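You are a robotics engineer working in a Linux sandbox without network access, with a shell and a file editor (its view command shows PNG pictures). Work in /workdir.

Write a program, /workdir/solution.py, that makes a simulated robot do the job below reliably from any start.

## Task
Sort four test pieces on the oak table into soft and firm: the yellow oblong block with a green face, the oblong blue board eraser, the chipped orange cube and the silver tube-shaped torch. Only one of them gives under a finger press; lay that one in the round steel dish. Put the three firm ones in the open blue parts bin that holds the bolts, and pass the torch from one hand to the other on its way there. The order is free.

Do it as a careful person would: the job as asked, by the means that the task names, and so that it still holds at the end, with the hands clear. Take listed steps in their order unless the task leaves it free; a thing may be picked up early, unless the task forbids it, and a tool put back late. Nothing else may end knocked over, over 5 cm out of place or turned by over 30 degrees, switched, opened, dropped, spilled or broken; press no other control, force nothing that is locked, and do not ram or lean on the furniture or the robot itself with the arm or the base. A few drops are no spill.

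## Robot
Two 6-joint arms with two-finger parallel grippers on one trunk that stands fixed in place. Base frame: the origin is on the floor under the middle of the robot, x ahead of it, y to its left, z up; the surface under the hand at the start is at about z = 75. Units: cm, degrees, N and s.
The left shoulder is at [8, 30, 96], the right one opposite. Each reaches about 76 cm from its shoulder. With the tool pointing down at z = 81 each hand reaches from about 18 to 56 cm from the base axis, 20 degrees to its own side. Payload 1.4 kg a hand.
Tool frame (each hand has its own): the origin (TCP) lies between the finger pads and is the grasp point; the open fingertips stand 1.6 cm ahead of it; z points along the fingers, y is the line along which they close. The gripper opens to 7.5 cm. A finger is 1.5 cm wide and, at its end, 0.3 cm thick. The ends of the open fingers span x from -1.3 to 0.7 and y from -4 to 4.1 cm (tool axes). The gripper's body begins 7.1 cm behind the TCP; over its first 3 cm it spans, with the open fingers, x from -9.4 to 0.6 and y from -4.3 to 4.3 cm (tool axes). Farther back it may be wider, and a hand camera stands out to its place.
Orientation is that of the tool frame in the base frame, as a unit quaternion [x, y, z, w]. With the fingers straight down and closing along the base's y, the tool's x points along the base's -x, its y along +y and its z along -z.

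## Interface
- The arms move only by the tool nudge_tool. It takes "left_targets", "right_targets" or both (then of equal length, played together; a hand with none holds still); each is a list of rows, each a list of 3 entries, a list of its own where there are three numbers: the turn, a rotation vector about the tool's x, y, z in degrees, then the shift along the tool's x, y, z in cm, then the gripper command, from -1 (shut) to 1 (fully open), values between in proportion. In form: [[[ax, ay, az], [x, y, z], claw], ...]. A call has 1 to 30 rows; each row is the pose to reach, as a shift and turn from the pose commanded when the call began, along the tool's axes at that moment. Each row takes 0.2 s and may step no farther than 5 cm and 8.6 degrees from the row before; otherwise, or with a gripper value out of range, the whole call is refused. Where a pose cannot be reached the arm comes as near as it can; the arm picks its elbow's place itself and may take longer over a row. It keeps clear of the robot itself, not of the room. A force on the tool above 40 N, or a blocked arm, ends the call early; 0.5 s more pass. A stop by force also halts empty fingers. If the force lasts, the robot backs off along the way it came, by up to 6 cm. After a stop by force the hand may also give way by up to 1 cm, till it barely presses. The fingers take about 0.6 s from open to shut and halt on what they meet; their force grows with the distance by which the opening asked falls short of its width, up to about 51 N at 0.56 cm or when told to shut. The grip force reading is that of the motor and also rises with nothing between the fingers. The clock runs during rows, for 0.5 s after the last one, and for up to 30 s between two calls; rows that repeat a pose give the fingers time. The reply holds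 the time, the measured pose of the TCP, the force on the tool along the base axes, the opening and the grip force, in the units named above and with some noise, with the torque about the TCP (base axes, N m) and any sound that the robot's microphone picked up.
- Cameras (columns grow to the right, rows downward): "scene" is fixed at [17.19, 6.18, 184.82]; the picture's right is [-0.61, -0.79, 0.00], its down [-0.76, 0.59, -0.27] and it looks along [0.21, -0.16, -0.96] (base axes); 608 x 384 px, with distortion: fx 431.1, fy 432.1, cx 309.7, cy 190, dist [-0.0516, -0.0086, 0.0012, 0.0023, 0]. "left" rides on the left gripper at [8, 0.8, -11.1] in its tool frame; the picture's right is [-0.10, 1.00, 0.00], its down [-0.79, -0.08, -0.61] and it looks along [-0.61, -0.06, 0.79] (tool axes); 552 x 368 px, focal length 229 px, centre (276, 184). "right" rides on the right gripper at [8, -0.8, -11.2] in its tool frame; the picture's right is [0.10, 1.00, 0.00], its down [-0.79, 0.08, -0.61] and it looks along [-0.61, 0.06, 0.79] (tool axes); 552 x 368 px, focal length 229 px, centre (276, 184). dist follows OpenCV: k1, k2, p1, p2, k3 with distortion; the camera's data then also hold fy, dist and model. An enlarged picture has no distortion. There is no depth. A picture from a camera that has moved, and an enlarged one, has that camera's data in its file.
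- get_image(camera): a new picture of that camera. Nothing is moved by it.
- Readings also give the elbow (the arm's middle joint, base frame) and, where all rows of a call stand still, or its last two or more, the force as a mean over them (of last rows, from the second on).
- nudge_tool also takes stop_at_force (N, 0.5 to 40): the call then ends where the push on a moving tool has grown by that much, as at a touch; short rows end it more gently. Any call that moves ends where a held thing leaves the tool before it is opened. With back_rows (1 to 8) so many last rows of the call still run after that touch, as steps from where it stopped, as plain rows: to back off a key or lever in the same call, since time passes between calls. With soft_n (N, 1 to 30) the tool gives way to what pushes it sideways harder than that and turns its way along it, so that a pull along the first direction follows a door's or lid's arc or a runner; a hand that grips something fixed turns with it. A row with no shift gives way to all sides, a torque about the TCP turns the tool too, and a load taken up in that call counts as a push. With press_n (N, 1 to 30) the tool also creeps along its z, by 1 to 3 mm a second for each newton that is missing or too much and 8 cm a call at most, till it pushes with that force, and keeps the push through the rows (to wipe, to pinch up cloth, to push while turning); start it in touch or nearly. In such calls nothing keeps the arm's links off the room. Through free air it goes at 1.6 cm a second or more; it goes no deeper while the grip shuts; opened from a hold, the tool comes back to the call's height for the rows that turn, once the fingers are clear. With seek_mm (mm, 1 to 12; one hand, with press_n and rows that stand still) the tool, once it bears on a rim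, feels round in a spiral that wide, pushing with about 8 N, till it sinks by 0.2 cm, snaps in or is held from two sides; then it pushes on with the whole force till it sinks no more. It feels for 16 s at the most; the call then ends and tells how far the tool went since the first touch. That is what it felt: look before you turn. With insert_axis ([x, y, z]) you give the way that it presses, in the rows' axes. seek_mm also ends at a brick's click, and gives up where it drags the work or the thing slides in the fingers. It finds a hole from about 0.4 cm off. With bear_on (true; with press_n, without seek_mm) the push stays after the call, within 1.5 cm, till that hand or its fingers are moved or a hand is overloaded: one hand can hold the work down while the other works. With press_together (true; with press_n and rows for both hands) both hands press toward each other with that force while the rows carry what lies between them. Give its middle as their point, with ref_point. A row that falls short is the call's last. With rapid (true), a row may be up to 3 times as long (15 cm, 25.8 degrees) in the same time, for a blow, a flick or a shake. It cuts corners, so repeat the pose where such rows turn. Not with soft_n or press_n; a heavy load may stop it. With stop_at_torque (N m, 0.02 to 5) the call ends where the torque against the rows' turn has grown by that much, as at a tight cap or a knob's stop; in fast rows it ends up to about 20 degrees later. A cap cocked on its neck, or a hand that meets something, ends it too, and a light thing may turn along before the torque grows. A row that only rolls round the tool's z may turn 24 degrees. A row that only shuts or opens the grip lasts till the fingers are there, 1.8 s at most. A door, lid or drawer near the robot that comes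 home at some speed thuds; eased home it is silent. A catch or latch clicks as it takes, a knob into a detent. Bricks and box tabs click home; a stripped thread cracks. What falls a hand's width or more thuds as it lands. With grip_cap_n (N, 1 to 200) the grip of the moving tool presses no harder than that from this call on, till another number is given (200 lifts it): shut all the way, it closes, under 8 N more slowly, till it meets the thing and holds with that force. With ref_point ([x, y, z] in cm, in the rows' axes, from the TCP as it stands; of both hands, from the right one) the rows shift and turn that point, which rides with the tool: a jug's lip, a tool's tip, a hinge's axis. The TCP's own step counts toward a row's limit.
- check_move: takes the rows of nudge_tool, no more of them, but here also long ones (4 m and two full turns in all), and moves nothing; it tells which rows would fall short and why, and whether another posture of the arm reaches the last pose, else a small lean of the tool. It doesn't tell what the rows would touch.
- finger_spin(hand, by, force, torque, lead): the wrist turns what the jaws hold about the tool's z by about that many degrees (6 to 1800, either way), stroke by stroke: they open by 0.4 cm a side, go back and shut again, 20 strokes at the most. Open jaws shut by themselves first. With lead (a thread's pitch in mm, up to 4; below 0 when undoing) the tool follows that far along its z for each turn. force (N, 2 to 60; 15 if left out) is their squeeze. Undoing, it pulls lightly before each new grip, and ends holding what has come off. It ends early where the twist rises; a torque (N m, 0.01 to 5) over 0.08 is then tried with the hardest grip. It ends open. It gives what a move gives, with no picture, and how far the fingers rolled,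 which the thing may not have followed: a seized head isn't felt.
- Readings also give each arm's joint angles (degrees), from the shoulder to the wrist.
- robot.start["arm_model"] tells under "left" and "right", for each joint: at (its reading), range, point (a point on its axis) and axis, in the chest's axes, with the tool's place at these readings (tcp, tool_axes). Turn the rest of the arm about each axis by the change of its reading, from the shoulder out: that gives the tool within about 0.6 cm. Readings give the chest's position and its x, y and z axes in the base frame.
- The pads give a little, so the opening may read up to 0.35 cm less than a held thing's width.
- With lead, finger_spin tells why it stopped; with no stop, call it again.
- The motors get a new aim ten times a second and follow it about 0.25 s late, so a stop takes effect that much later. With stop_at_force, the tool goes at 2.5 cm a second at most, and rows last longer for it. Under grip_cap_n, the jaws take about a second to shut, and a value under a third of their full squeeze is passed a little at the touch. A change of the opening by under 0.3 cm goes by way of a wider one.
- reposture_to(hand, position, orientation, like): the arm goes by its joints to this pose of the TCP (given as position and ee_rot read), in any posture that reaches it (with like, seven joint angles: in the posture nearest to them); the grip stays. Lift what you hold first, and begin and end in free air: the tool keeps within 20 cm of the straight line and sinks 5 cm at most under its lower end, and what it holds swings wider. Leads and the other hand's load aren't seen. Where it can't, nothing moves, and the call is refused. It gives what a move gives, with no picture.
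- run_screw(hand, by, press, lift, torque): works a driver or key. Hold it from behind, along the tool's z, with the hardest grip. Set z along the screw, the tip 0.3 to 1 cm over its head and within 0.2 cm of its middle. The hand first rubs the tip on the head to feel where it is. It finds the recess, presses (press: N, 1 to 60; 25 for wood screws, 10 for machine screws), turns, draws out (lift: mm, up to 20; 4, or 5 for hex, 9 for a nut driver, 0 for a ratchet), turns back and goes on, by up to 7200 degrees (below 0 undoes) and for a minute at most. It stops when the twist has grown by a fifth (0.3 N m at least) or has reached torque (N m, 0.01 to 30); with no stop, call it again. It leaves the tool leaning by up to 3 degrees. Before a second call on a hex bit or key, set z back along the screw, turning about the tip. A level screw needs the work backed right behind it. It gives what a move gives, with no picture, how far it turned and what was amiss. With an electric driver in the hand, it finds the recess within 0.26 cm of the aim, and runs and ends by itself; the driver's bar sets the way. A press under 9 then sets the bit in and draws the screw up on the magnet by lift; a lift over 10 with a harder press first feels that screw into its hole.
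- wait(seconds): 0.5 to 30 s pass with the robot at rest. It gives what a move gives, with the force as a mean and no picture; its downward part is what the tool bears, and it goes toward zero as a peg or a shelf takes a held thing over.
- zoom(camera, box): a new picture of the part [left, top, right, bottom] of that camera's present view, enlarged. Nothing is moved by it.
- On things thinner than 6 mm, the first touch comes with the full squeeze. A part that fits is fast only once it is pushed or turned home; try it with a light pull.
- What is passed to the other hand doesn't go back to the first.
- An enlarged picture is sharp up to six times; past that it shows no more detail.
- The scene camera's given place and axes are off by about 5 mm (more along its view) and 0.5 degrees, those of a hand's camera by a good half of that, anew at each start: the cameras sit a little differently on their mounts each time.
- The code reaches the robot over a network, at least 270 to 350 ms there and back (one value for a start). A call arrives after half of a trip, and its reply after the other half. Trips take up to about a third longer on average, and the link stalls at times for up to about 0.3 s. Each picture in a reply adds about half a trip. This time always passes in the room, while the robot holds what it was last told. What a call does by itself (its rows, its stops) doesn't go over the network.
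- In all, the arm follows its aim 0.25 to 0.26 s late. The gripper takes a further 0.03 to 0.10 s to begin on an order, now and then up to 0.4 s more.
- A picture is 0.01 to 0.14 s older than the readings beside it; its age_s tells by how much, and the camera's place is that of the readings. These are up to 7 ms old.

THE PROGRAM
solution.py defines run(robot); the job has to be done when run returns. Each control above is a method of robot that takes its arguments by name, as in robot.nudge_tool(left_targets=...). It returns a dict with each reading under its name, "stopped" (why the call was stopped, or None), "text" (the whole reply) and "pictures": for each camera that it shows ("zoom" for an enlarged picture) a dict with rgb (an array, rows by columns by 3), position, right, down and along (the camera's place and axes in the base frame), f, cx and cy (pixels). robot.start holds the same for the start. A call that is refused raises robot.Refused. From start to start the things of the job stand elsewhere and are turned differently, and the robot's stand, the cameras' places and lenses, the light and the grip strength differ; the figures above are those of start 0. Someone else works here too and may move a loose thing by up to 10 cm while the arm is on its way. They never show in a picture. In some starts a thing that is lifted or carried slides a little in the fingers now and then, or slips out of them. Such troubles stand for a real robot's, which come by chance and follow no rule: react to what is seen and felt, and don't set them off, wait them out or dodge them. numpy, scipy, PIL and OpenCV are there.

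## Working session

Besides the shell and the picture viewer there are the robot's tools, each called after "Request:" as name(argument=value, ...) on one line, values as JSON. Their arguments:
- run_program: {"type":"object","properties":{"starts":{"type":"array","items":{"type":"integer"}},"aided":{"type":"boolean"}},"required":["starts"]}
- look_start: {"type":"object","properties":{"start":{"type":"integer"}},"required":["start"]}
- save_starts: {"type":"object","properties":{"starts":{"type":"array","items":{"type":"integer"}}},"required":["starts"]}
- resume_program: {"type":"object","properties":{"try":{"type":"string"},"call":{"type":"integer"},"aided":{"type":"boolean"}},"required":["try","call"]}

Start 0 reads:
time_s: 0.0
left_position: [30.58, 29.97, 103.06]
left_ee_rot: [0.004, 1.0, 0.004, 0.001]
left_ft_force: [-0.4, -0.1, 0.2]
left_ft_torque: [-0.01, 0.04, -0.01]
left_gripper_width: 7.51
left_finger_force: 0.1
left_joint angles: [0.3, 4.7, 0.0, 88.1, 87.1, 90.4, -0.2]
left_elbow: [10.2, 29.99, 122.3]
right_position: [28.5, -17.26, 103.13]
right_ee_rot: [0.0, 1.0, 0.003, 0.0]
right_ft_force: [0.3, 0.0, -0.6]
right_ft_torque: [0.02, -0.03, 0.01]
right_gripper_width: 7.51
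right_finger_force: 0.1
right_joint angles: [25.1, 6.4, 0.0, 86.1, 87.3, 89.6, 25.1]
right_elbow: [10.5, -27.88, 122.18]
chest position: [0.02, -0.01, 95.99]
chest axes: [[1.0, -0.0002, 0.0], [0.0002, 1.0, 0.0], [0.0, 0.0, 1.0]]
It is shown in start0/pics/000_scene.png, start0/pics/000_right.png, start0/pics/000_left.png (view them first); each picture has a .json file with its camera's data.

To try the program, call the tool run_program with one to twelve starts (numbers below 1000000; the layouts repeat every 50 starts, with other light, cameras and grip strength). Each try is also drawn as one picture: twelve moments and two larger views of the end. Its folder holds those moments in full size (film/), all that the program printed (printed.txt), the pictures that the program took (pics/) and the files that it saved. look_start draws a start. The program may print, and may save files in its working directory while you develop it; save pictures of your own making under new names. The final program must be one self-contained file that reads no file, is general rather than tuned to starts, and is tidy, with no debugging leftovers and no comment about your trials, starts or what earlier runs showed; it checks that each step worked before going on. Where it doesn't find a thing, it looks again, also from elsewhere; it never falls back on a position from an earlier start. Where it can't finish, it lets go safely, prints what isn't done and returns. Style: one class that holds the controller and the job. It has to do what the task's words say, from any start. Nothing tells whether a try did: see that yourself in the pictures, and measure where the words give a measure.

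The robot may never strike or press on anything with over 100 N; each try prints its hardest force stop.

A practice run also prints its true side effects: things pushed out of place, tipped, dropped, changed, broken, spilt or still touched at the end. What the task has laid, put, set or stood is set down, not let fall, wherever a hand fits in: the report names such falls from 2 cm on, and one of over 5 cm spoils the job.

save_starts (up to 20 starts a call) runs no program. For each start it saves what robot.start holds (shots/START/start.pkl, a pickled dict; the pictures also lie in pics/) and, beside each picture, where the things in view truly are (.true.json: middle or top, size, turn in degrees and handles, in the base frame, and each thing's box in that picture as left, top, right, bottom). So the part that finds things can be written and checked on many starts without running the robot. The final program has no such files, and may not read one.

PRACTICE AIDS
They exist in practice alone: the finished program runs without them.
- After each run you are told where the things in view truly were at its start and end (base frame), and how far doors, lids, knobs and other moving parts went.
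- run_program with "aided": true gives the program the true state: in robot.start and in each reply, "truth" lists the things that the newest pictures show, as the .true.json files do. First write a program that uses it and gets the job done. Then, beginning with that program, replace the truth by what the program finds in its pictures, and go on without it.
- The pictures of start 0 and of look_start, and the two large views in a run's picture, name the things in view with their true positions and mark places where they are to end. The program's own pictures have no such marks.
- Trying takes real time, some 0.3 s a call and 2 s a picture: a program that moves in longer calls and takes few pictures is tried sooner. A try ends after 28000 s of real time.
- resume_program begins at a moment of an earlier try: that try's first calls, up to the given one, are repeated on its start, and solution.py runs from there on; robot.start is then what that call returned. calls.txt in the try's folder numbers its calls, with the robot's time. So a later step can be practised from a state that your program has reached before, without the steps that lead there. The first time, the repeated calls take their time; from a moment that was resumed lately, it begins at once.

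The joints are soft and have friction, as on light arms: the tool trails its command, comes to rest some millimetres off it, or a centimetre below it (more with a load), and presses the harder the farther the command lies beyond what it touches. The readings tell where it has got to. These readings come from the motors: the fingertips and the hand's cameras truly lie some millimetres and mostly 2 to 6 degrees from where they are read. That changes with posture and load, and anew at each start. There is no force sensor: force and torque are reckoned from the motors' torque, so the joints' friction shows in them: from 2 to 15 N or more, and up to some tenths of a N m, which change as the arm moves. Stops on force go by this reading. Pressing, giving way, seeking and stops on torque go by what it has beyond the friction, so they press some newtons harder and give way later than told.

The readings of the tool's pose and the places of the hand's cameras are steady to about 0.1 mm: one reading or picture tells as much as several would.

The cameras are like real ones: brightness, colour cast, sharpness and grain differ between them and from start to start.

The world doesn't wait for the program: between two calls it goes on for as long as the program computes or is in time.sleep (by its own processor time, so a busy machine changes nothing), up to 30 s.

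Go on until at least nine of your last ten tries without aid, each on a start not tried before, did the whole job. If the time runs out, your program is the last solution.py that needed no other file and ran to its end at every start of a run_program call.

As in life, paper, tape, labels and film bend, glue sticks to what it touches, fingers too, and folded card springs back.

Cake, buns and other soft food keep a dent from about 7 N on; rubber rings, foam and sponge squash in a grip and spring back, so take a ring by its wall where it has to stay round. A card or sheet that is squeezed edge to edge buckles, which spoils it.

```bash
cd /workdir && ls -laR . | head -50 && cat start0/pics/*.json && nproc && free -g && python3 -c "import cv2, scipy, numpy, sys; print(cv2.__version__, scipy.__version__, numpy.__version__, sys.version)"; pip list 2>/dev/null
```

```text
.:
total 16
drwxr-xr-x  4 agent agent 4096 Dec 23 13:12 .
drwxr-xr-x 22 root  root  4096 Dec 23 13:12 ..
drwxr-xr-x  2 agent agent 4096 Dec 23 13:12 pics
drwxr-xr-x  3 agent agent 4096 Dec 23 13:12 start0

./pics:
total 8
drwxr-xr-x 2 agent agent 4096 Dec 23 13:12 .
drwxr-xr-x 4 agent agent 4096 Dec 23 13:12 ..

./start0:
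total 12
drwxr-xr-x 3 agent agent 4096 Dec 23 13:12 .
drwxr-xr-x 4 agent agent 4096 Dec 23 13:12 ..
drwxr-xr-x 2 agent agent 4096 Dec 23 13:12 pics

./start0/pics:
total 980
drwxr-xr-x 2 agent agent   4096 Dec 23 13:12 .
drwxr-xr-x 3 agent agent   4096 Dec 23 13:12 ..
-rw-r--r-- 1 agent agent    196 Jan  1  1970 000_left.json
-rw-r--r-- 1 agent agent 305863 Jan  1  1970 000_left.png
-rw-r--r-- 1 agent agent    194 Jan  1  1970 000_right.json
-rw-r--r-- 1 agent agent 280998 Jan  1  1970 000_right.png
-rw-r--r-- 1 agent agent    275 Jan  1  1970 000_scene.json
-rw-r--r-- 1 agent agent 390116 Jan  1  1970 000_scene.png
{"position": [22.56, 30.71, 114.22], "right": [0.1063, 0.9943, 0.0058], "down": [0.785, -0.0875, 0.6133], "along": [0.6104, -0.0607, -0.7898], "f": 229.1, "cx": 276.0, "cy": 184.0, "age_s": 0.048}{"position": [20.47, -18.14, 114.3], "right": [-0.0974, 0.9953, 0.007], "down": [0.7875, 0.0728, 0.612], "along": [0.6086, 0.0652, -0.7909], "f": 229.1, "cx": 276.0, "cy": 184.0, "age_s": 0.049}{"position": [17.19, 6.18, 184.82], "right": [-0.6141, -0.7892, 0.0], "down": [-0.7606, 0.5919, -0.2667], "along": [0.2105, -0.1638, -0.9638], "f": 431.1, "cx": 309.7, "cy": 190.0, "fy": 432.1, "dist": [-0.0516, -0.0086, 0.0012, 0.0023, 0], "model": "radial", "age_s": 0.047}2
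               total        used        free      shared  buff/cache   available
Mem:               3           0           3           0           0           3
Swap:              0           0           0
4.12.0 1.16.1 2.3.5 3.13.15 (main, Aug  5 2026, 12:25:43) [GCC 15.3.0]
```

View /workdir/start0/pics/000_scene.png

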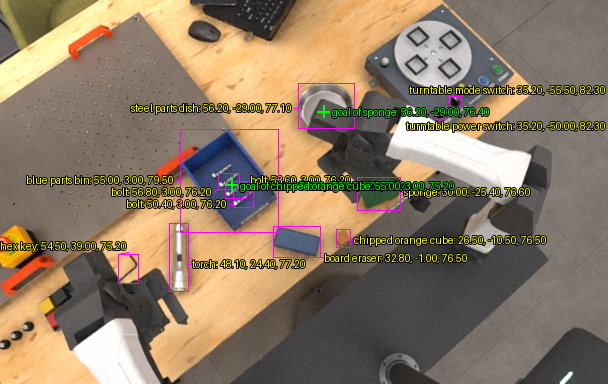

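View /workdir/start0/pics/000_right.png

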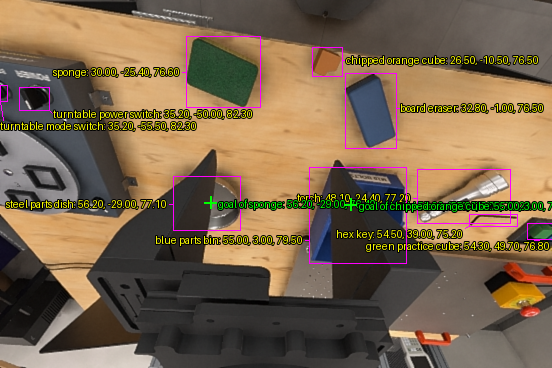

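View /workdir/start0/pics/000_left.png

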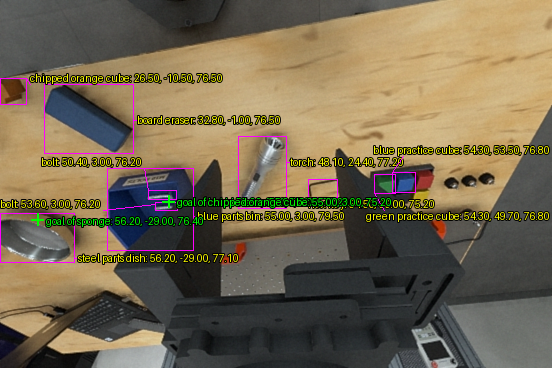

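Request:
save_starts(starts=[0,1,2,3,4,5,6,7,8,9,10,11,12,13,14,15,16,17,18,19])

```text
shots/0: start.pkl, pics/000_scene.true.json, pics/000_right.true.json, pics/000_left.true.json
shots/1: start.pkl, pics/000_scene.true.json, pics/000_right.true.json, pics/000_left.true.json
shots/2: start.pkl, pics/000_scene.true.json, pics/000_right.true.json, pics/000_left.true.json
shots/3: start.pkl, pics/000_scene.true.json, pics/000_right.true.json, pics/000_left.true.json
shots/4: start.pkl, pics/000_scene.true.json, pics/000_right.true.json, pics/000_left.true.json
shots/5: start.pkl, pics/000_scene.true.json, pics/000_right.true.json, pics/000_left.true.json
shots/6: start.pkl, pics/000_scene.true.json, pics/000_right.true.json, pics/000_left.true.json
shots/7: start.pkl, pics/000_scene.true.json, pics/000_right.true.json, pics/000_left.true.json
shots/8: start.pkl, pics/000_scene.true.json, pics/000_right.true.json, pics/000_left.true.json
shots/9: start.pkl, pics/000_scene.true.json, pics/000_right.true.json, pics/000_left.true.json
shots/10: start.pkl, pics/000_scene.true.json, pics/000_right.true.json, pics/000_left.true.json
shots/11: start.pkl, pics/000_scene.true.json, pics/000_right.true.json, pics/000_left.true.json
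shots/12: start.pkl, pics/000_scene.true.json, pics/000_right.true.json, pics/000_left.true.json
shots/13: start.pkl, pics/000_scene.true.json, pics/000_right.true.json, pics/000_left.true.json
shots/14: start.pkl, pics/000_scene.true.json, pics/000_right.true.json, pics/000_left.true.json
shots/15: start.pkl, pics/000_scene.true.json, pics/000_right.true.json, pics/000_left.true.json
shots/16: start.pkl, pics/000_scene.true.json, pics/000_right.true.json, pics/000_left.true.json
shots/17: start.pkl, pics/000_scene.true.json, pics/000_right.true.json, pics/000_left.true.json
shots/18: start.pkl, pics/000_scene.true.json, pics/000_right.true.json, pics/000_left.true.json
shots/19: start.pkl, pics/000_scene.true.json, pics/000_right.true.json, pics/000_left.true.json
```

```bash
cd /workdir && ls -R shots/0 && cat shots/0/pics/000_scene.true.json && python3 -c "
import pickle
d=pickle.load(open('shots/0/start.pkl','rb'))
for k,v in d.items():
    if k=='pictures':
        for c,p in v.items():
            print(c,{a:(b if a!='rgb' else b.shape) for a,b in p.items()})
    else: print(k,':',v)
"; python3 -m pip list 2>/dev/null; which gcc g++ cc clang; python3 -c "import torch" ; python3 -c "import sklearn"; python3 -c "import matplotlib"; python3 -c "import mujoco"; df -h /workdir; lscpu | head -30
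```

```text
shots/0:
pics
start.pkl

shots/0/pics:
000_left.json
000_left.png
000_left.true.json
000_right.json
000_right.png
000_right.true.json
000_scene.json
000_scene.png
000_scene.true.json
{"time_s": 0.0, "things": [{"name": "sponge", "centre": [30.0, -25.4, 76.6], "corners": [[34.1, -21.9, 75.3], [28.3, -20.3, 75.3], [25.9, -28.9, 77.9], [31.7, -30.5, 75.3]], "top_z": 78.2, "box": [357, 177, 400, 210]}, {"name": "parts dish", "top": [56.2, -29.0, 76.4], "size": [9.4, 9.4], "yaw": 110.0}, {"name": "torch", "centre": [48.1, 24.4, 77.2], "size": [16.7, 4.4, 4.4], "yaw": 147.0, "tilt": 0, "foot_top_z": [75.0, 79.4], "handles": [[50.1, 23.2, 76.8]], "box": [169, 223, 188, 291]}, {"name": "blue parts bin", "top": [55.0, 3.0, 75.2], "size": [13.2, 19.2], "yaw": -90.0}, {"name": "board eraser", "centre": [32.8, -1.0, 76.5], "size": [11.2, 5.0, 3.0], "yaw": -142.0, "tilt": 0, "foot_top_z": [75.0, 78.0], "box": [273, 226, 320, 257]}, {"name": "chipped orange cube", "centre": [26.5, -10.5, 76.5], "size": [3.0, 3.0, 3.0], "yaw": -11.0, "tilt": 0, "foot_top_z": [75.0, 78.0], "box": [336, 229, 350, 247]}, {"name": "hex key", "centre": [54.5, 39.0, 75.2], "size": [9.5, 3.6, 0.5], "yaw": -86.0, "tilt": 0, "foot_top_z": [75.0, 75.5], "handles": [[52.9, 39.8, 75.2]], "box": [118, 254, 138, 283]}, {"name": "turntable power switch", "centre": [35.2, -50.0, 82.3], "handles": [[35.2, -50.0, 83.0]], "moves": "turns", "axis": [0.0, 0.0, -1.0], "pivot": [35.2, -50.0, 81.2], "now": 0.0, "shut_open": [0.0, 60.0], "box": [435, 108, 445, 119]}, {"name": "steel parts dish", "centre": [56.2, -29.0, 77.1], "size": [15.0, 14.6, 4.2], "yaw": 110.0, "tilt": 0, "foot_top_z": [75.0, 79.2], "box": [298, 83, 354, 128]}, {"name": "green practice cube", "centre": [54.3, 49.7, 76.8], "size": [3.0, 3.0, 3.0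], "yaw": -88.0, "tilt": 0, "foot_top_z": [75.3, 78.3]}, {"name": "bolt", "centre": [50.4, 3.0, 76.2], "size": [5.8, 2.0, 1.7], "yaw": -90.0, "tilt": 0, "foot_top_z": [75.3, 77.0], "box": [233, 191, 253, 207]}, {"name": "bolt", "centre": [53.6, 3.0, 76.2], "size": [5.8, 2.0, 1.7], "yaw": -90.0, "tilt": 0, "foot_top_z": [75.3, 77.0], "box": [225, 181, 246, 198]}, {"name": "blue parts bin", "centre": [55.0, 3.0, 79.5], "size": [15.0, 20.0, 9.0], "yaw": -90.0, "tilt": 0, "foot_top_z": [75.0, 84.0], "box": [180, 129, 278, 232]}, {"name": "blue practice cube", "centre": [54.3, 53.5, 76.8], "size": [3.0, 3.0, 3.0], "yaw": -90.0, "tilt": 0, "foot_top_z": [75.3, 78.3]}, {"name": "turntable mode switch", "centre": [35.2, -55.5, 82.3], "handles": [[35.2, -55.5, 83.0]], "moves": "turns", "axis": [0.0, 0.0, -1.0], "pivot": [35.2, -55.5, 81.2], "now": 0.0, "shut_open": [0.0, 60.0], "box": [449, 96, 461, 107]}, {"name": "bolt", "centre": [56.8, 3.0, 76.2], "size": [5.8, 2.0, 1.7], "yaw": -90.0, "tilt": 0, "foot_top_z": [75.3, 77.0], "box": [218, 173, 239, 189]}]}stopped : None
text : time_s: 0.0
left_position: [30.58, 29.97, 103.06]
left_ee_rot: [0.004, 1.0, 0.004, 0.001]
left_ft_force: [-0.4, -0.1, 0.2]
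left_ft_torque: [-0.01, 0.04, -0.01]
left_gripper_width: 7.51
left_finger_force: 0.1
left_joint angles: [0.3, 4.7, 0.0, 88.1, 87.1, 90.4, -0.2]
left_elbow: [10.2, 29.99, 122.3]
right_position: [28.5, -17.26, 103.13]
right_ee_rot: [0.0, 1.0, 0.003, 0.0]
right_ft_force: [0.3, 0.0, -0.6]
right_ft_torque: [0.02, -0.03, 0.01]
right_gripper_width: 7.51
right_finger_force: 0.1
right_joint angles: [25.1, 6.4, 0.0, 86.1, 87.3, 89.6, 25.1]
right_elbow: [10.5, -27.88, 122.18]
chest position: [0.02, -0.01, 95.99]
chest axes: [[1.0, -0.0002, 0.0], [0.0002, 1.0, 0.0], [0.0, 0.0, 1.0]]
time_s : 0.0
left_position : [30.58, 29.97, 103.06]
left_ee_rot : [0.004, 1.0, 0.004, 0.001]
left_ft_force : [-0.4, -0.1, 0.2]
left_ft_torque : [-0.01, 0.04, -0.01]
left_gripper_width : 7.51
left_finger_force : 0.1
left_joint angles : [0.3, 4.7, 0.0, 88.1, 87.1, 90.4, -0.2]
left_elbow : [10.2, 29.99, 122.3]
right_position : [28.5, -17.26, 103.13]
right_ee_rot : [0.0, 1.0, 0.003, 0.0]
right_ft_force : [0.3, 0.0, -0.6]
right_ft_torque : [0.02, -0.03, 0.01]
right_gripper_width : 7.51
right_finger_force : 0.1
right_joint angles : [25.1, 6.4, 0.0, 86.1, 87.3, 89.6, 25.1]
right_elbow : [10.5, -27.88, 122.18]
chest position : [0.02, -0.01, 95.99]
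chest axes : [[1.0, -0.0002, 0.0], [0.0002, 1.0, 0.0], [0.0, 0.0, 1.0]]
scene {'position': array([ 17.19,   6.18, 184.82]), 'right': array([-0.6141, -0.7892,  0.    ]), 'down': array([-0.7606,  0.5919, -0.2667]), 'along': array([ 0.2105, -0.1638, -0.9638]), 'f': 431.1, 'cx': 309.7, 'cy': 190.0, 'fy': 432.1, 'dist': array([-0.0516, -0.0086,  0.0012,  0.0023,  0.    ]), 'model': 'radial', 'age_s': 0.047, 'rgb': (384, 608, 3)}
right {'position': array([ 20.47, -18.14, 114.3 ]), 'right': array([-0.0974,  0.9953,  0.007 ]), 'down': array([0.7875, 0.0728, 0.612 ]), 'along': array([ 0.6086,  0.0652, -0.7909]), 'f': 229.1, 'cx': 276.0, 'cy': 184.0, 'age_s': 0.049, 'rgb': (368, 552, 3)}
left {'position': array([ 22.56,  30.71, 114.22]), 'right': array([0.1063, 0.9943, 0.0058]), 'down': array([ 0.785 , -0.0875,  0.6133]), 'along': array([ 0.6104, -0.0607, -0.7898]), 'f': 229.1, 'cx': 276.0, 'cy': 184.0, 'age_s': 0.048, 'rgb': (368, 552, 3)}
arm_model : {'left': {'at': [0.3, 4.73, 0.0, 88.08, 87.06, 90.37, -0.17], 'range': [[-148.0, 173.0], [-88.0, 118.0], [0.0, 0.0], [2.0, 175.0], [-88.0, 88.0], [2.0, 178.0], [-118.0, 118.0]], 'point': [[6.0, 30.0, -4.09], [8.0, 29.99, 0.0], [8.0, 29.99, 0.0], [10.18, 29.98, 26.31], [34.94, 29.85, 31.1], [38.91, 29.83, 23.71], [34.97, 29.87, 20.17]], 'axis': [[0.0, 0.0, -1.0], [0.0052, 1.0, 0.0], [0.0, 0.0, 0.0], [0.0052, 1.0, 0.0], [0.0052, 1.0, 0.0], [1.0, -0.0052, 0.0024], [-0.0024, -0.0065, 1.0]], 'slides': [False, False, False, False, False, False, False], 'tcp': [30.6, 29.99, 7.06], 'tool_axes': [[-1.0, 0.0081, -0.0023], [0.0081, 0.9999, 0.0065], [0.0024, 0.0065, -1.0]]}, 'right': {'at': [25.13, 6.4, 0.0, 86.09, 87.34, 89.59, 25.1], 'range': [[-148.0, 173.0], [-88.0, 118.0], [0.0, 0.0], [2.0, 175.0], [-88.0, 88.0], [2.0, 178.0], [-118.0, 118.0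]], 'point': [[6.0, -30.0, -4.09], [7.81, -29.15, 0.0], [7.81, -29.15, 0.0], [10.48, -27.9, 26.24], [32.87, -17.39, 31.16], [36.47, -15.71, 23.78], [32.89, -17.36, 20.23]], 'axis': [[0.0, 0.0, 1.0], [-0.4247, 0.9053, 0.0], [0.0, 0.0, 0.0], [-0.4247, 0.9053, 0.0], [-0.4247, 0.9053, 0.0], [-0.9053, -0.4247, -0.0029], [-0.0005, 0.0078, -1.0]], 'slides': [False, False, False, False, False, False, False], 'tcp': [28.48, -17.26, 7.14], 'tool_axes': [[-1.0, -0.0006, 0.0005], [-0.0006, 1.0, 0.0078], [-0.0005, 0.0078, -1.0]]}}
Filesystem      Size  Used Avail Use% Mounted on
/dev/vda        252G  1.4G   80G   2% /which: no gcc in (/usr/local/sbin:/usr/local/bin:/usr/sbin:/usr/bin:/sbin:/bin)
which: no g++ in (/usr/local/sbin:/usr/local/bin:/usr/sbin:/usr/bin:/sbin:/bin)
which: no cc in (/usr/local/sbin:/usr/local/bin:/usr/sbin:/usr/bin:/sbin:/bin)
which: no clang in (/usr/local/sbin:/usr/local/bin:/usr/sbin:/usr/bin:/sbin:/bin)
Traceback (most recent call last):
  File "<string>", line 1, in <module>
    import torch
ModuleNotFoundError: No module named 'torch'
Traceback (most recent call last):
  File "<string>", line 1, in <module>
    import sklearn
ModuleNotFoundError: No module named 'sklearn'
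Traceback (most recent call last):
  File "<string>", line 1, in <module>
    import matplotlib
ModuleNotFoundError: No module named 'matplotlib'
bash: lscpu: command not found
```

```bash
cd /workdir && mkdir -p dev view && cat > dev/mont.py <<'E'
import pickle,sys,cv2,numpy as np
def mont(ims,cols):
    h=max(i.shape[0] for i in ims);w=max(i.shape[1] for i in ims)
    rows=(len(ims)+cols-1)//cols
    o=np.zeros((rows*h,cols*w,3),np.uint8)
    for k,i in enumerate(ims):
        o[k//cols*h:k//cols*h+i.shape[0],k%cols*w:k%cols*w+i.shape[1]]=i
    return o
if __name__=='__main__':
    cam=sys.argv[1];ims=[]
    for s in sys.argv[3:]:
        d=pickle.load(open(f'shots/{s}/start.pkl','rb'))
        im=np.ascontiguousarray(d['pictures'][cam]['rgb'][...,::-1])
        cv2.putText(im,s,(5,25),0,0.9,(0,0,255),2);ims.append(im)
    cv2.imwrite(sys.argv[2],mont(ims,3))
E
python3 dev/mont.py scene view/a.png 0 1 2 3 4 5 6 7 8; python3 dev/mont.py scene view/b.png 9 10 11 12 13 14 15 16 17
cat > dev/truth.py <<'E'
import json,pickle,glob,numpy as np
def truth(s):
    T={}
    for c in('scene','left','right'):
        for t in json.load(open(f'/workdir/shots/{s}/pics/000_{c}.true.json'))['things']:
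            if 'centre' in t: T[t['name']]=t
    return T
if __name__=='__main__':
  import sys
  for s in sys.argv[1:]:
    T=truth(s);d=pickle.load(open(f'shots/{s}/start.pkl','rb'))
    o=f'{s} '
    for n in['sponge','board eraser','chipped orange cube','torch','blue parts bin','steel parts dish']:
        t=T.get(n)
        o+=f"| {n.split()[-1]} {t['centre'][:2]} {t.get('yaw')} " if t else f'| {n} none'
    print(o)
E
python3 dev/truth.py $(seq 0 19); python3 - <<'E'
import sys;sys.path.insert(0,'/workdir/dev')
from truth import *
for s in range(20):
    T=truth(s);d=pickle.load(open(f'/workdir/shots/{s}/start.pkl','rb'))
    p=d['pictures']['scene']
    print(s,[T[n].get('size') for n in ['board eraser','chipped orange cube','torch','blue parts bin','steel parts dish']],T['torch']['foot_top_z'],T['sponge']['top_z'],d['left_position'],d['right_position'],p['position'],p['f'],d['pictures']['left']['f'])
print(set(n for s in range(20) for n in truth(s)))
E
```

```text
0 | sponge [30.0, -25.4] None | eraser [32.8, -1.0] -142.0 | cube [26.5, -10.5] -11.0 | torch [48.1, 24.4] 147.0 | bin [55.0, 3.0] -90.0 | dish [56.2, -29.0] 110.0 
1 | sponge [32.7, -18.5] None | eraser [38.5, 9.2] 99.0 | cube [31.1, -1.5] -117.0 | torch [51.2, 18.6] -143.0 | bin [55.0, 3.0] -90.0 | dish [55.8, -17.8] 67.0 
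2 | sponge [34.5, -13.1] None | eraser [44.2, 2.8] -86.0 | cube [37.4, 2.7] 46.0 | torch [37.7, 27.6] 36.0 | bin [60.0, 8.0] -90.0 | steel parts dish none
3 | sponge [32.0, -11.6] None | eraser [35.3, 14.0] -135.0 | cube [43.9, -7.8] -165.0 | torch [49.0, 29.4] -1.0 | bin [55.0, 3.0] -90.0 | dish [59.7, -22.2] -63.0 
4 | sponge [33.9, -16.8] None | eraser [27.5, 14.6] 109.0 | cube [21.7, -14.8] -121.0 | torch [43.2, 22.4] 85.0 | bin [50.0, -2.0] -90.0 | dish [52.0, -23.7] -81.0 
5 | sponge [35.6, -9.8] None | eraser [33.6, 9.5] -117.0 | cube [53.8, -3.4] -120.0 | torch [48.3, 28.4] -104.0 | bin [60.0, 8.0] -90.0 | dish [53.1, -23.6] -93.0 
6 | sponge [47.2, -26.4] None | eraser [37.5, -0.1] 52.0 | cube [42.1, -13.5] 48.0 | torch [42.4, 12.1] -21.0 | bin [60.0, -2.0] -90.0 | dish [66.4, -25.3] -107.0 
7 | sponge [38.3, -19.5] None | eraser [28.2, 0.5] -83.0 | cube [35.4, -4.3] 178.0 | torch [43.8, 22.3] -100.0 | bin [55.0, -2.0] -90.0 | steel parts dish none
8 | sponge [32.7, -5.8] None | eraser [23.9, 15.9] 85.0 | cube [41.3, -9.9] -92.0 | torch [47.1, 25.4] 98.0 | bin [50.0, 8.0] -90.0 | dish [52.9, -16.3] -81.0 
9 | sponge [41.1, -29.2] None | eraser [30.9, 1.5] -107.0 | cube [41.0, -8.1] 8.0 | torch [38.9, 23.9] 81.0 | blue parts bin none| steel parts dish none
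10 | sponge [39.8, -22.4] None | eraser [32.9, 17.6] -101.0 | cube [26.8, -3.5] 90.0 | torch [42.8, 32.8] 136.0 | bin [55.0, 8.0] -90.0 | dish [60.5, -17.1] 36.0 
11 | sponge [32.5, -30.5] None | eraser [25.1, 10.4] 28.0 | cube [22.0, -0.9] 68.0 | torch [35.0, 31.5] -66.0 | bin [50.0, 3.0] -90.0 | dish [39.3, -15.6] -158.0 
12 | sponge [41.4, -14.9] None | eraser [36.6, 4.3] -71.0 | cube [33.1, -5.7] 177.0 | torch [46.5, 29.1] -42.0 | bin [60.0, 3.0] -90.0 | steel parts dish none
13 | sponge [33.6, -23.6] None | eraser [31.1, 7.7] -172.0 | cube [29.9, -4.0] -91.0 | torch [50.9, 28.3] 42.0 | bin [55.0, 8.0] -90.0 | dish [53.0, -18.2] -69.0 
14 | sponge [34.6, -12.0] None | eraser [29.3, 12.1] -90.0 | cube [33.4, 2.4] 143.0 | torch [43.9, 24.6] -27.0 | bin [55.0, 8.0] -90.0 | dish [54.7, -18.5] 173.0 
15 | sponge [32.7, -33.8] None | eraser [29.2, 1.6] 76.0 | cube [39.3, -6.4] -50.0 | torch [50.0, 20.8] 124.0 | blue parts bin none| steel parts dish none
16 | sponge [35.6, -30.0] None | eraser [40.9, 7.0] 19.0 | cube [40.6, -12.2] 127.0 | torch [52.2, 24.0] -101.0 | bin [60.0, -2.0] -90.0 | dish [57.3, -24.8] 83.0 
17 | sponge [29.6, -22.7] None | eraser [37.2, 5.1] -88.0 | cube [38.0, -13.2] 115.0 | torch [42.8, 21.9] -36.0 | bin [55.0, 3.0] -90.0 | dish [57.0, -20.8] -121.0 
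18 | sponge [47.6, -13.3] None | eraser [39.4, 12.8] 28.0 | cube [39.0, -0.2] 9.0 | torch [45.7, 30.0] 82.0 | bin [60.0, 3.0] -90.0 | dish [64.5, -20.4] -147.0 
19 | sponge [36.8, -15.2] None | eraser [37.2, 10.0] -77.0 | cube [35.0, -2.3] -165.0 | torch [45.1, 31.5] 174.0 | blue parts bin none| steel parts dish none
0 [[11.2, 5.0, 3.0], [3.0, 3.0, 3.0], [16.7, 4.4, 4.4], [15.0, 20.0, 9.0], [15.0, 14.6, 4.2]] [75.0, 79.4] 78.2 [30.58, 29.97, 103.06] [28.5, -17.26, 103.13] [ 17.19   6.18 184.82] 431.1 229.1
1 [[11.2, 5.0, 3.0], [3.0, 3.0, 3.0], [16.7, 4.4, 4.4], [15.0, 20.0, 9.0], [15.0, 14.6, 4.2]] [75.0, 79.4] 78.2 [30.59, 29.98, 102.98] [29.58, -15.15, 103.02] [  8.72   6.36 176.76] 434.3 229.1Traceback (most recent call last):
  File "<stdin>", line 6, in <module>
KeyError: 'steel parts dish'
```

View /workdir/view/a.png

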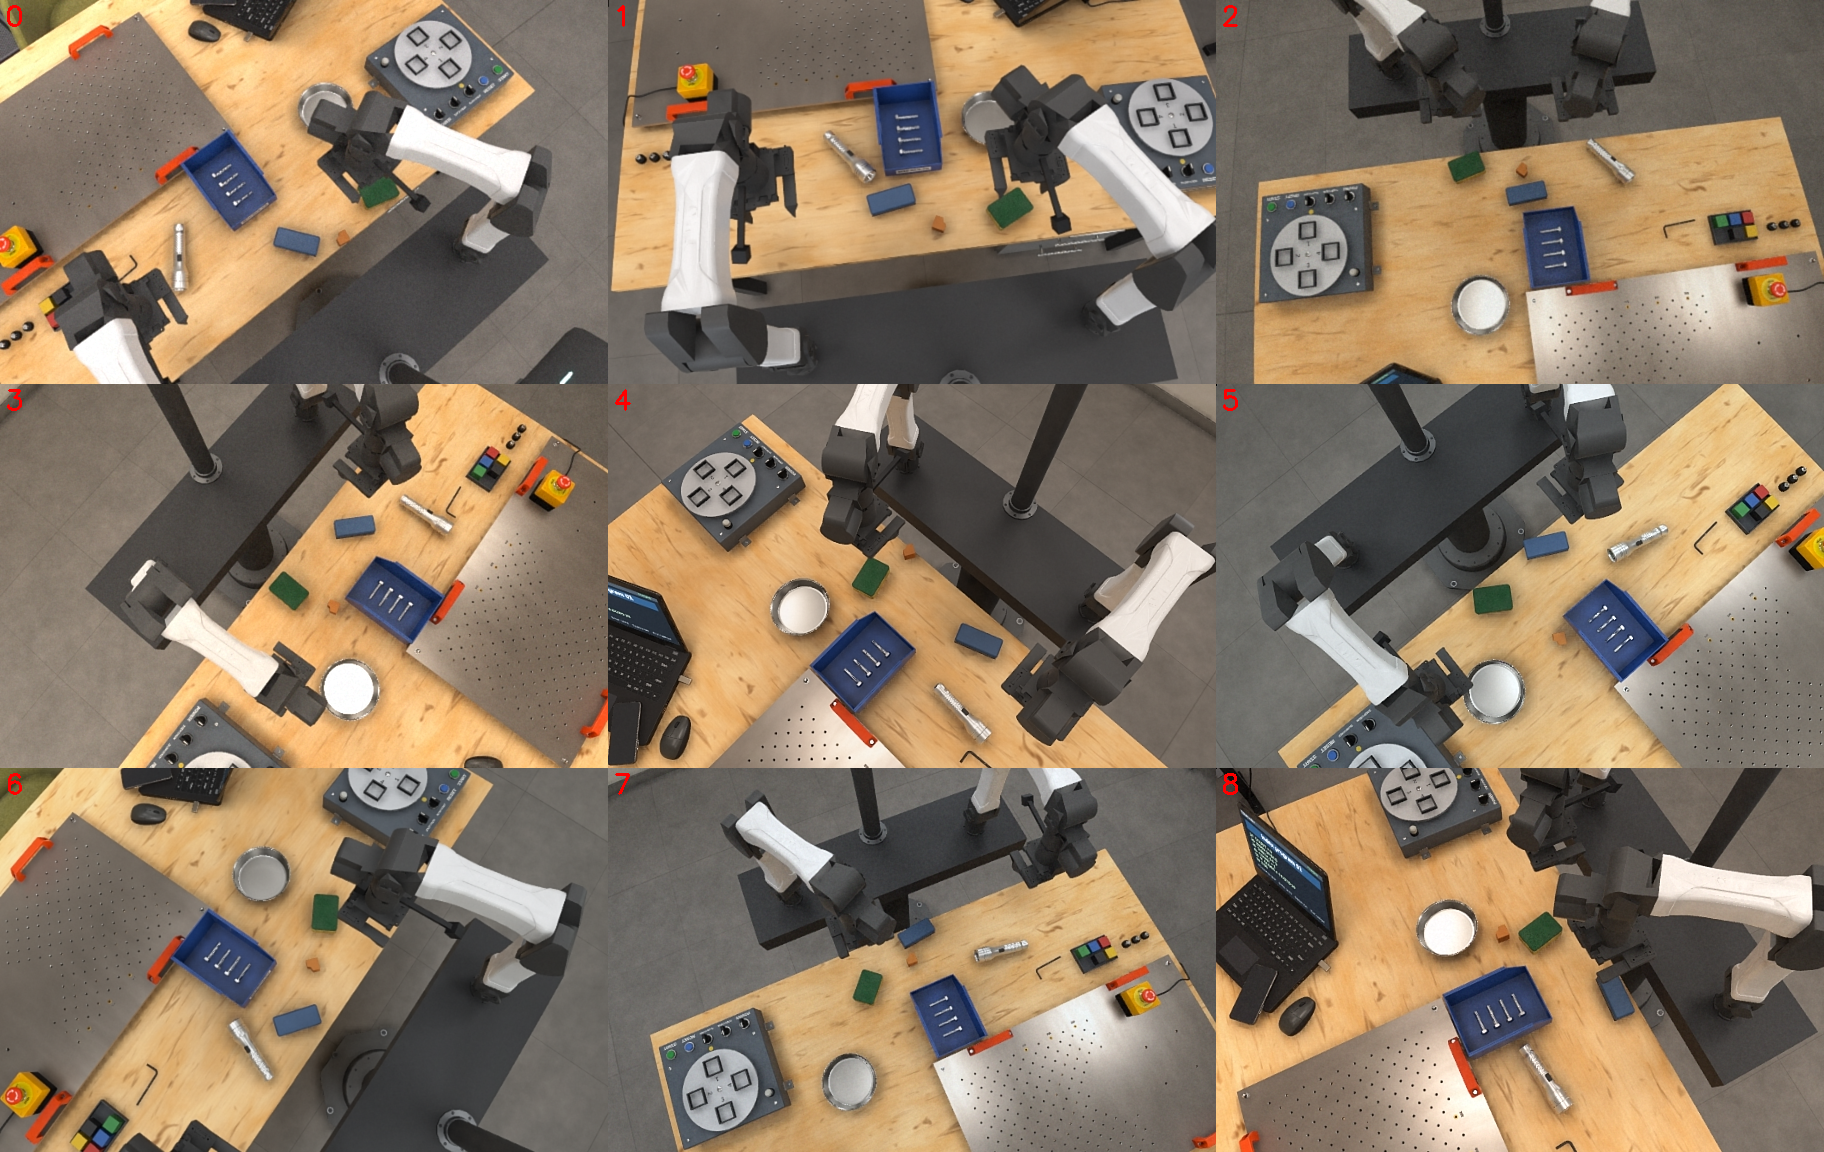

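View /workdir/view/b.png

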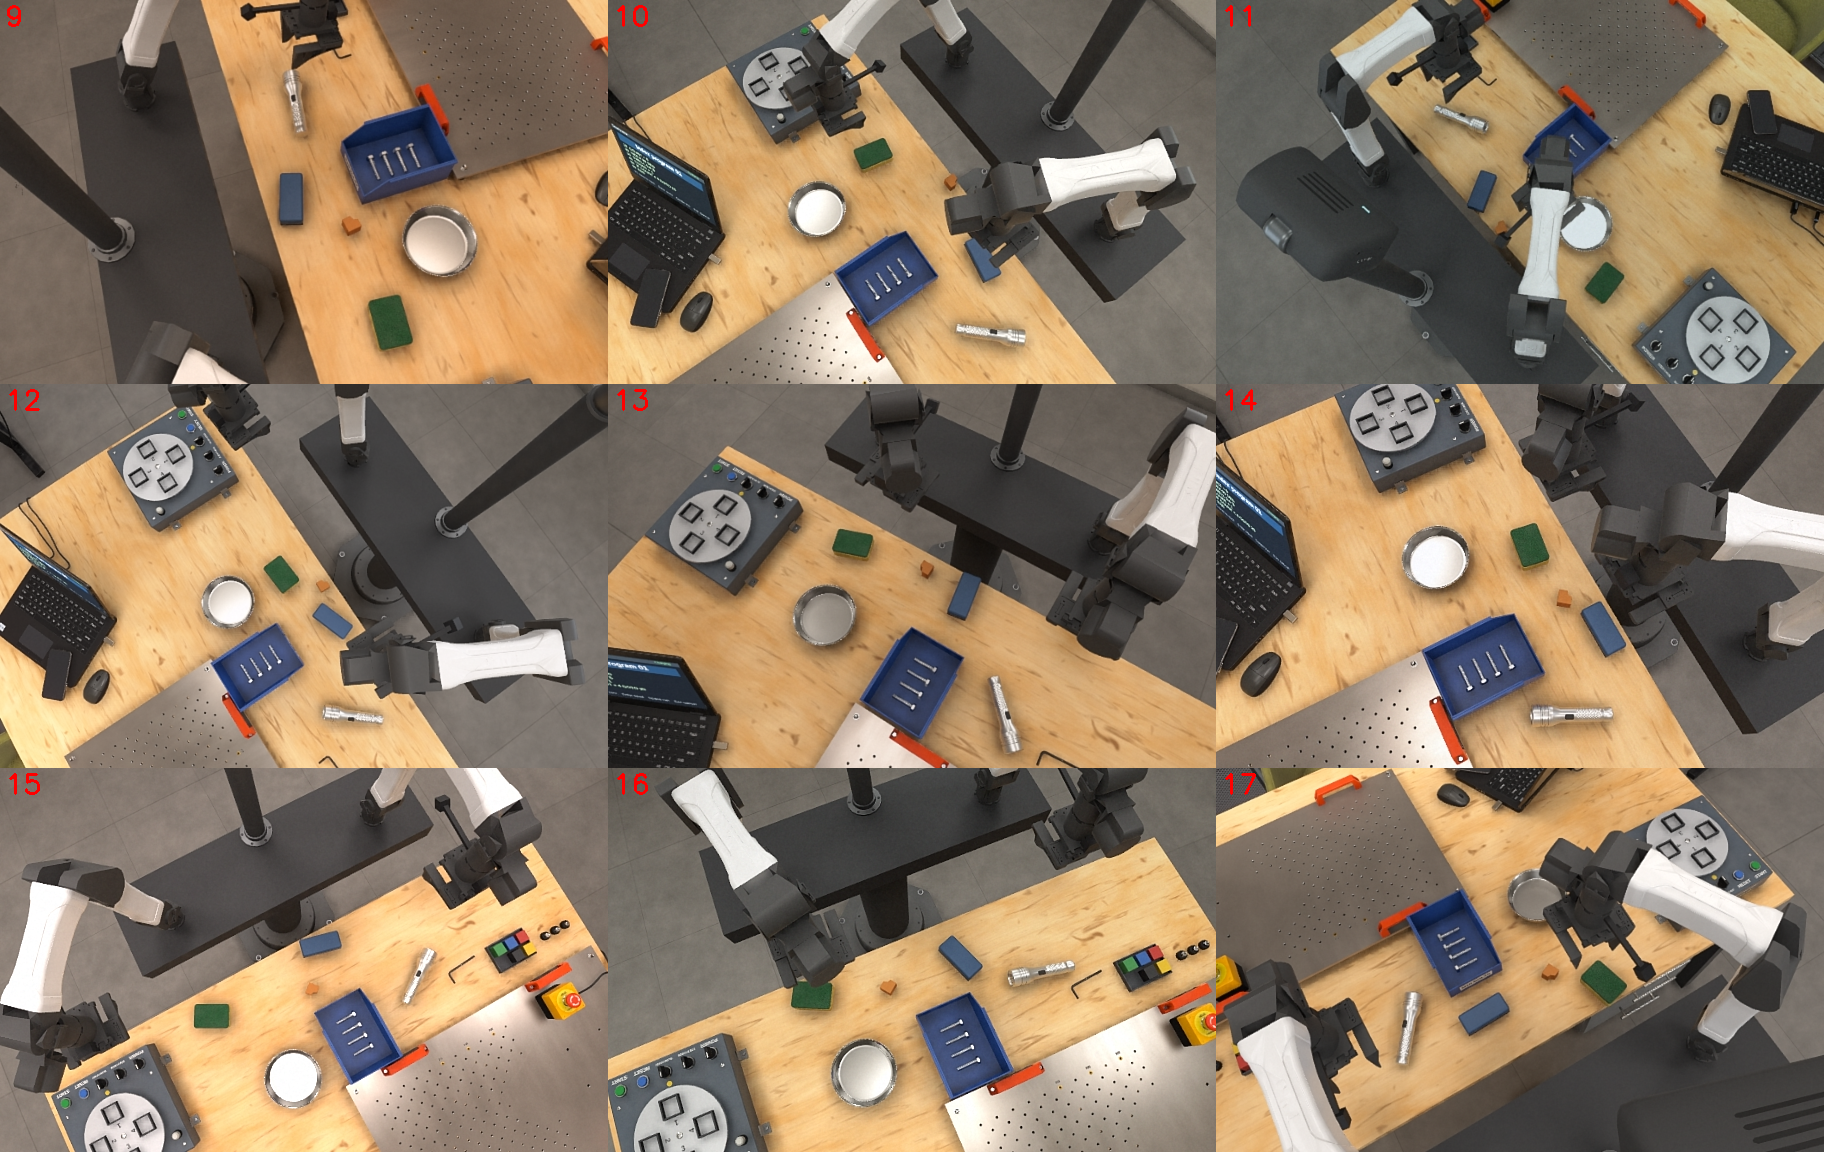

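```bash
cd /workdir && python3 - <<'E'
import sys;sys.path.insert(0,'/workdir/dev')
from truth import *
for s in range(20):
    T=truth(s);d=pickle.load(open(f'/workdir/shots/{s}/start.pkl','rb'))
    p=d['pictures']['scene']
    print(s,T['torch']['size'],T['torch']['foot_top_z'],T['sponge']['top_z'],d['left_position'],np.round(d['left_ee_rot'],2),d['right_position'],np.round(d['right_ee_rot'],2),p['position'],p['f'],d['chest position'], list(d['pictures']))
print(set(n for s in range(20) for n in truth(s)))
print(open('/workdir/shots/9/pics/000_scene.true.json').read())
E
```

```text
0 [16.7, 4.4, 4.4] [75.0, 79.4] 78.2 [30.58, 29.97, 103.06] [0. 1. 0. 0.] [28.5, -17.26, 103.13] [0. 1. 0. 0.] [ 17.19   6.18 184.82] 431.1 [0.02, -0.01, 95.99] ['scene', 'right', 'left']
1 [16.7, 4.4, 4.4] [75.0, 79.4] 78.2 [30.59, 29.98, 102.98] [0. 1. 0. 0.] [29.58, -15.15, 103.02] [-0.  1.  0.  0.] [  8.72   6.36 176.76] 434.3 [0.01, 0.01, 95.99] ['scene', 'right', 'left']
2 [16.7, 4.4, 4.4] [75.0, 79.4] 78.2 [28.99, 16.59, 103.12] [0. 1. 0. 0.] [25.02, -11.08, 103.13] [-0.  1.  0.  0.] [ 70.22   0.51 182.27] 386.1 [0.0, 0.0, 96.01] ['scene', 'right', 'left']
3 [16.7, 4.4, 4.4] [75.0, 79.4] 78.2 [29.27, 16.31, 103.08] [0. 1. 0. 0.] [39.94, -29.94, 88.45] [-0.  1. -0.  0.] [ 47.4  -23.15 180.53] 388.5 [0.0, 0.01, 96.01] ['scene', 'right', 'left']
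4 [16.7, 4.4, 4.4] [75.0, 79.4] 78.2 [30.56, 29.99, 102.99] [0. 1. 0. 0.] [29.58, -15.2, 102.99] [ 0.  1.  0. -0.] [ 55.17  19.35 178.51] 419.8 [-0.0, -0.02, 95.99] ['scene', 'right', 'left']
5 [16.7, 4.4, 4.4] [75.0, 79.4] 78.2 [29.21, 15.99, 103.1] [ 0.  1. -0.  0.] [39.65, -29.97, 88.44] [-0.  1. -0. -0.] [ 48.69  -9.85 178.91] 407.3 [-0.01, 0.01, 96.01] ['scene', 'right', 'left']
6 [16.7, 4.4, 4.4] [75.0, 79.4] 78.2 [30.61, 29.87, 103.17] [ 0.  1. -0.  0.] [31.22, -24.01, 103.11] [ 0.  1.  0. -0.] [ 31.37   4.22 184.24] 435.5 [-0.01, 0.01, 96.0] ['scene', 'right', 'left']
7 [16.7, 4.4, 4.4] [75.0, 79.4] 78.2 [30.55, 30.03, 103.08] [ 0.  1. -0.  0.] [29.32, -15.58, 103.04] [-0.  1. -0. -0.] [ 65.   -15.29 184.64] 371.0 [-0.0, 0.0, 96.0] ['scene', 'right', 'left']
8 [16.7, 4.4, 4.4] [75.0, 79.4] 78.2 [24.65, 11.93, 103.13] [0. 1. 0. 0.] [25.27, -10.31, 103.12] [-0.  1.  0.  0.] [ 54.27  31.89 175.56] 437.9 [-0.01, 0.01, 96.0] ['scene', 'right', 'left']
9 [16.7, 4.4, 4.4] [75.0, 79.4] 78.2 [39.78, 29.82, 88.43] [0. 1. 0. 0.] [25.15, -47.74, 103.28] [ 0.    1.   -0.01  0.  ] [ 21.41 -40.53 174.71] 500.5 [0.01, 0.01, 96.0] ['scene', 'right', 'left']
10 [16.7, 4.4, 4.4] [75.0, 79.4] 78.2 [30.6, 15.01, 103.15] [ 0.    1.   -0.02  0.03] [39.67, -30.06, 88.46] [0. 1. 0. 0.] [ 59.37  24.38 180.5 ] 413.7 [0.01, -0.0, 96.0] ['scene', 'right', 'left']
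11 [16.7, 4.4, 4.4] [75.0, 79.4] 78.2 [30.67, 29.77, 102.96] [ 0.01  1.   -0.    0.  ] [25.58, -9.68, 103.05] [-0.  1.  0.  0.] [  8.12 -27.33 210.08] 500.7 [-0.0, 0.01, 96.01] ['scene', 'right', 'left']
12 [16.7, 4.4, 4.4] [75.0, 79.4] 78.2 [29.58, 15.29, 103.06] [ 0.  1. -0.  0.] [26.18, -46.06, 102.5] [ 0.    1.   -0.01 -0.  ] [ 42.17   2.59 182.2 ] 364.6 [-0.0, 0.01, 96.0] ['scene', 'right', 'left']
13 [16.7, 4.4, 4.4] [75.0, 79.4] 78.2 [30.57, 30.14, 102.98] [0. 1. 0. 0.] [24.55, -11.71, 103.15] [-0.  1.  0. -0.] [ 66.4   16.29 172.95] 416.8 [0.0, 0.01, 96.0] ['scene', 'right', 'left']
14 [16.7, 4.4, 4.4] [75.0, 79.4] 78.2 [24.44, 12.58, 102.96] [0. 1. 0. 0.] [25.0, -11.11, 103.1] [-0.  1. -0.  0.] [ 55.05  25.06 174.97] 468.9 [0.01, 0.01, 96.01] ['scene', 'right', 'left']
15 [16.7, 4.4, 4.4] [75.0, 79.4] 78.2 [30.61, 29.99, 102.99] [0. 1. 0. 0.] [23.94, -48.91, 103.06] [ 0.    1.   -0.01  0.  ] [ 45.1  -10.16 180.91] 382.5 [0.0, -0.0, 96.01] ['scene', 'right', 'left']
16 [16.7, 4.4, 4.4] [75.0, 79.4] 78.2 [30.6, 30.01, 103.03] [0. 1. 0. 0.] [32.28, -22.65, 103.01] [0. 1. 0. 0.] [ 63.4  -14.05 175.4 ] 418.0 [0.01, -0.01, 95.99] ['scene', 'right', 'left']
17 [16.7, 4.4, 4.4] [75.0, 79.4] 78.2 [30.8, 30.0, 103.31] [ 0.    1.   -0.    0.01] [29.34, -16.43, 103.39] [0.   1.   0.   0.01] [  7.46  11.13 178.66] 461.2 [-0.0, -0.0, 96.01] ['scene', 'right', 'left']
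18 [16.7, 4.4, 4.4] [75.0, 79.4] 78.2 [24.48, 11.86, 103.12] [ 0.  1. -0. -0.] [39.78, -29.96, 88.42] [-0.  1. -0.  0.] [ 49.42 -23.43 180.43] 416.4 [-0.0, 0.01, 96.0] ['scene', 'right', 'left']
19 [16.7, 4.4, 4.4] [75.0, 79.4] 78.2 [24.35, 12.24, 103.11] [ 0.  1. -0. -0.] [24.67, -11.53, 103.14] [-0.  1.  0. -0.] [ 49.65  44.64 215.13] 500.7 [-0.0, 0.0, 95.99] ['scene', 'right', 'left']
{'turntable reset button', 'black practice cube', 'hex key', 'sponge', 'red practice cube', 'torch', 'bolt', 'board eraser', 'turntable mode switch', 'steel parts dish', 'green practice cube', 'turntable disc', 'turntable speed switch', 'turntable power switch', 'chipped orange cube', 'blue practice cube', 'blue parts bin', 'turntable start button', 'cube tray'}
{"time_s": 0.0, "things": [{"name": "sponge", "centre": [41.1, -29.2, 76.6], "corners": [[44.6, -25.1, 76.7], [38.6, -24.4, 75.3], [37.7, -33.4, 75.3], [43.6, -34.0, 75.3]], "top_z": 78.2, "box": [367, 295, 413, 351]}, {"name": "parts dish", "top": [56.3, -17.4, 76.4], "size": [9.4, 9.4], "yaw": 70.0}, {"name": "torch", "centre": [38.9, 23.9, 77.2], "size": [16.7, 4.4, 4.4], "yaw": 81.0, "tilt": 0, "foot_top_z": [75.0, 79.4], "handles": [[38.6, 21.6, 76.8]], "box": [282, 69, 308, 137]}, {"name": "blue parts bin", "top": [55.0, 3.0, 75.2], "size": [13.2, 19.2], "yaw": -90.0}, {"name": "board eraser", "centre": [30.9, 1.5, 76.5], "size": [11.2, 5.0, 3.0], "yaw": -107.0, "tilt": 0, "foot_top_z": [75.0, 78.0], "box": [279, 173, 304, 226]}, {"name": "chipped orange cube", "centre": [41.0, -8.1, 76.5], "size": [3.0, 3.0, 3.0], "yaw": 8.0, "tilt": 0, "foot_top_z": [75.0, 78.0], "box": [341, 216, 362, 236]}, {"name": "hex key", "centre": [54.5, 39.0, 75.2], "size": [9.5, 3.6, 0.5], "yaw": -86.0, "tilt": 0, "foot_top_z": [75.0, 75.5], "handles":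 [[52.9, 39.8, 75.2]], "box": [333, 49, 351, 59]}, {"name": "turntable power switch", "centre": [35.2, -50.0, 82.3], "handles": [[35.2, -50.0, 83.0]], "moves": "turns", "axis": [0.0, 0.0, -1.0], "pivot": [35.2, -50.0, 81.2], "now": 0.0, "shut_open": [0.0, 60.0]}, {"name": "turntable mode switch", "centre": [35.2, -55.5, 82.3], "handles": [[35.2, -55.5, 83.0]], "moves": "turns", "axis": [0.0, 0.0, -1.0], "pivot": [35.2, -55.5, 81.2], "now": 0.0, "shut_open": [0.0, 60.0]}, {"name": "turntable speed switch", "centre": [35.2, -61.0, 82.3], "handles": [[35.2, -61.0, 83.0]], "moves": "turns", "axis": [0.0, 0.0, -1.0], "pivot": [35.2, -61.0, 81.2], "now": 0.0, "shut_open": [0.0, 60.0]}, {"name": "green practice cube", "centre": [54.3, 49.7, 76.8], "size": [3.0, 3.0, 3.0], "yaw": -88.0, "tilt": 0, "foot_top_z": [75.3, 78.3]}, {"name": "turntable reset button", "centre": [35.2, -66.5, 81.7], "handles": [[35.2, -66.5, 82.1]], "moves": "slides", "axis": [0.0, 0.0, -1.0], "now": -0.0, "shut_open": [0.0, 0.3]}, {"name": "blue practice cube", "centre": [54.3, 53.5, 76.8], "size": [3.0, 3.0, 3.0], "yaw": -90.0, "tilt": 0, "foot_top_z": [75.3, 78.3]}, {"name": "bolt", "centre": [50.4, 3.0, 76.2], "size": [5.8, 2.0, 1.7], "yaw": -90.0, "tilt": 0, "foot_top_z": [75.3, 77.0], "box": [366, 155, 381, 181]}, {"name": "cube tray", "centre": [56.2, 53.5, 75.8], "size": [12.2, 8.4, 1.6], "yaw": -90.0, "tilt": 0, "foot_top_z": [75.0, 76.6], "box": [335, -3, 348, 17]}, {"name": "black practice cube", "centre": [58.1, 53.5, 76.8], "size": [3.0, 3.0, 3.0], "yaw": -89.0, "tilt": 0, "foot_top_z": [75.3, 78.3], "box": [328, -11, 339, 3]}]}
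```

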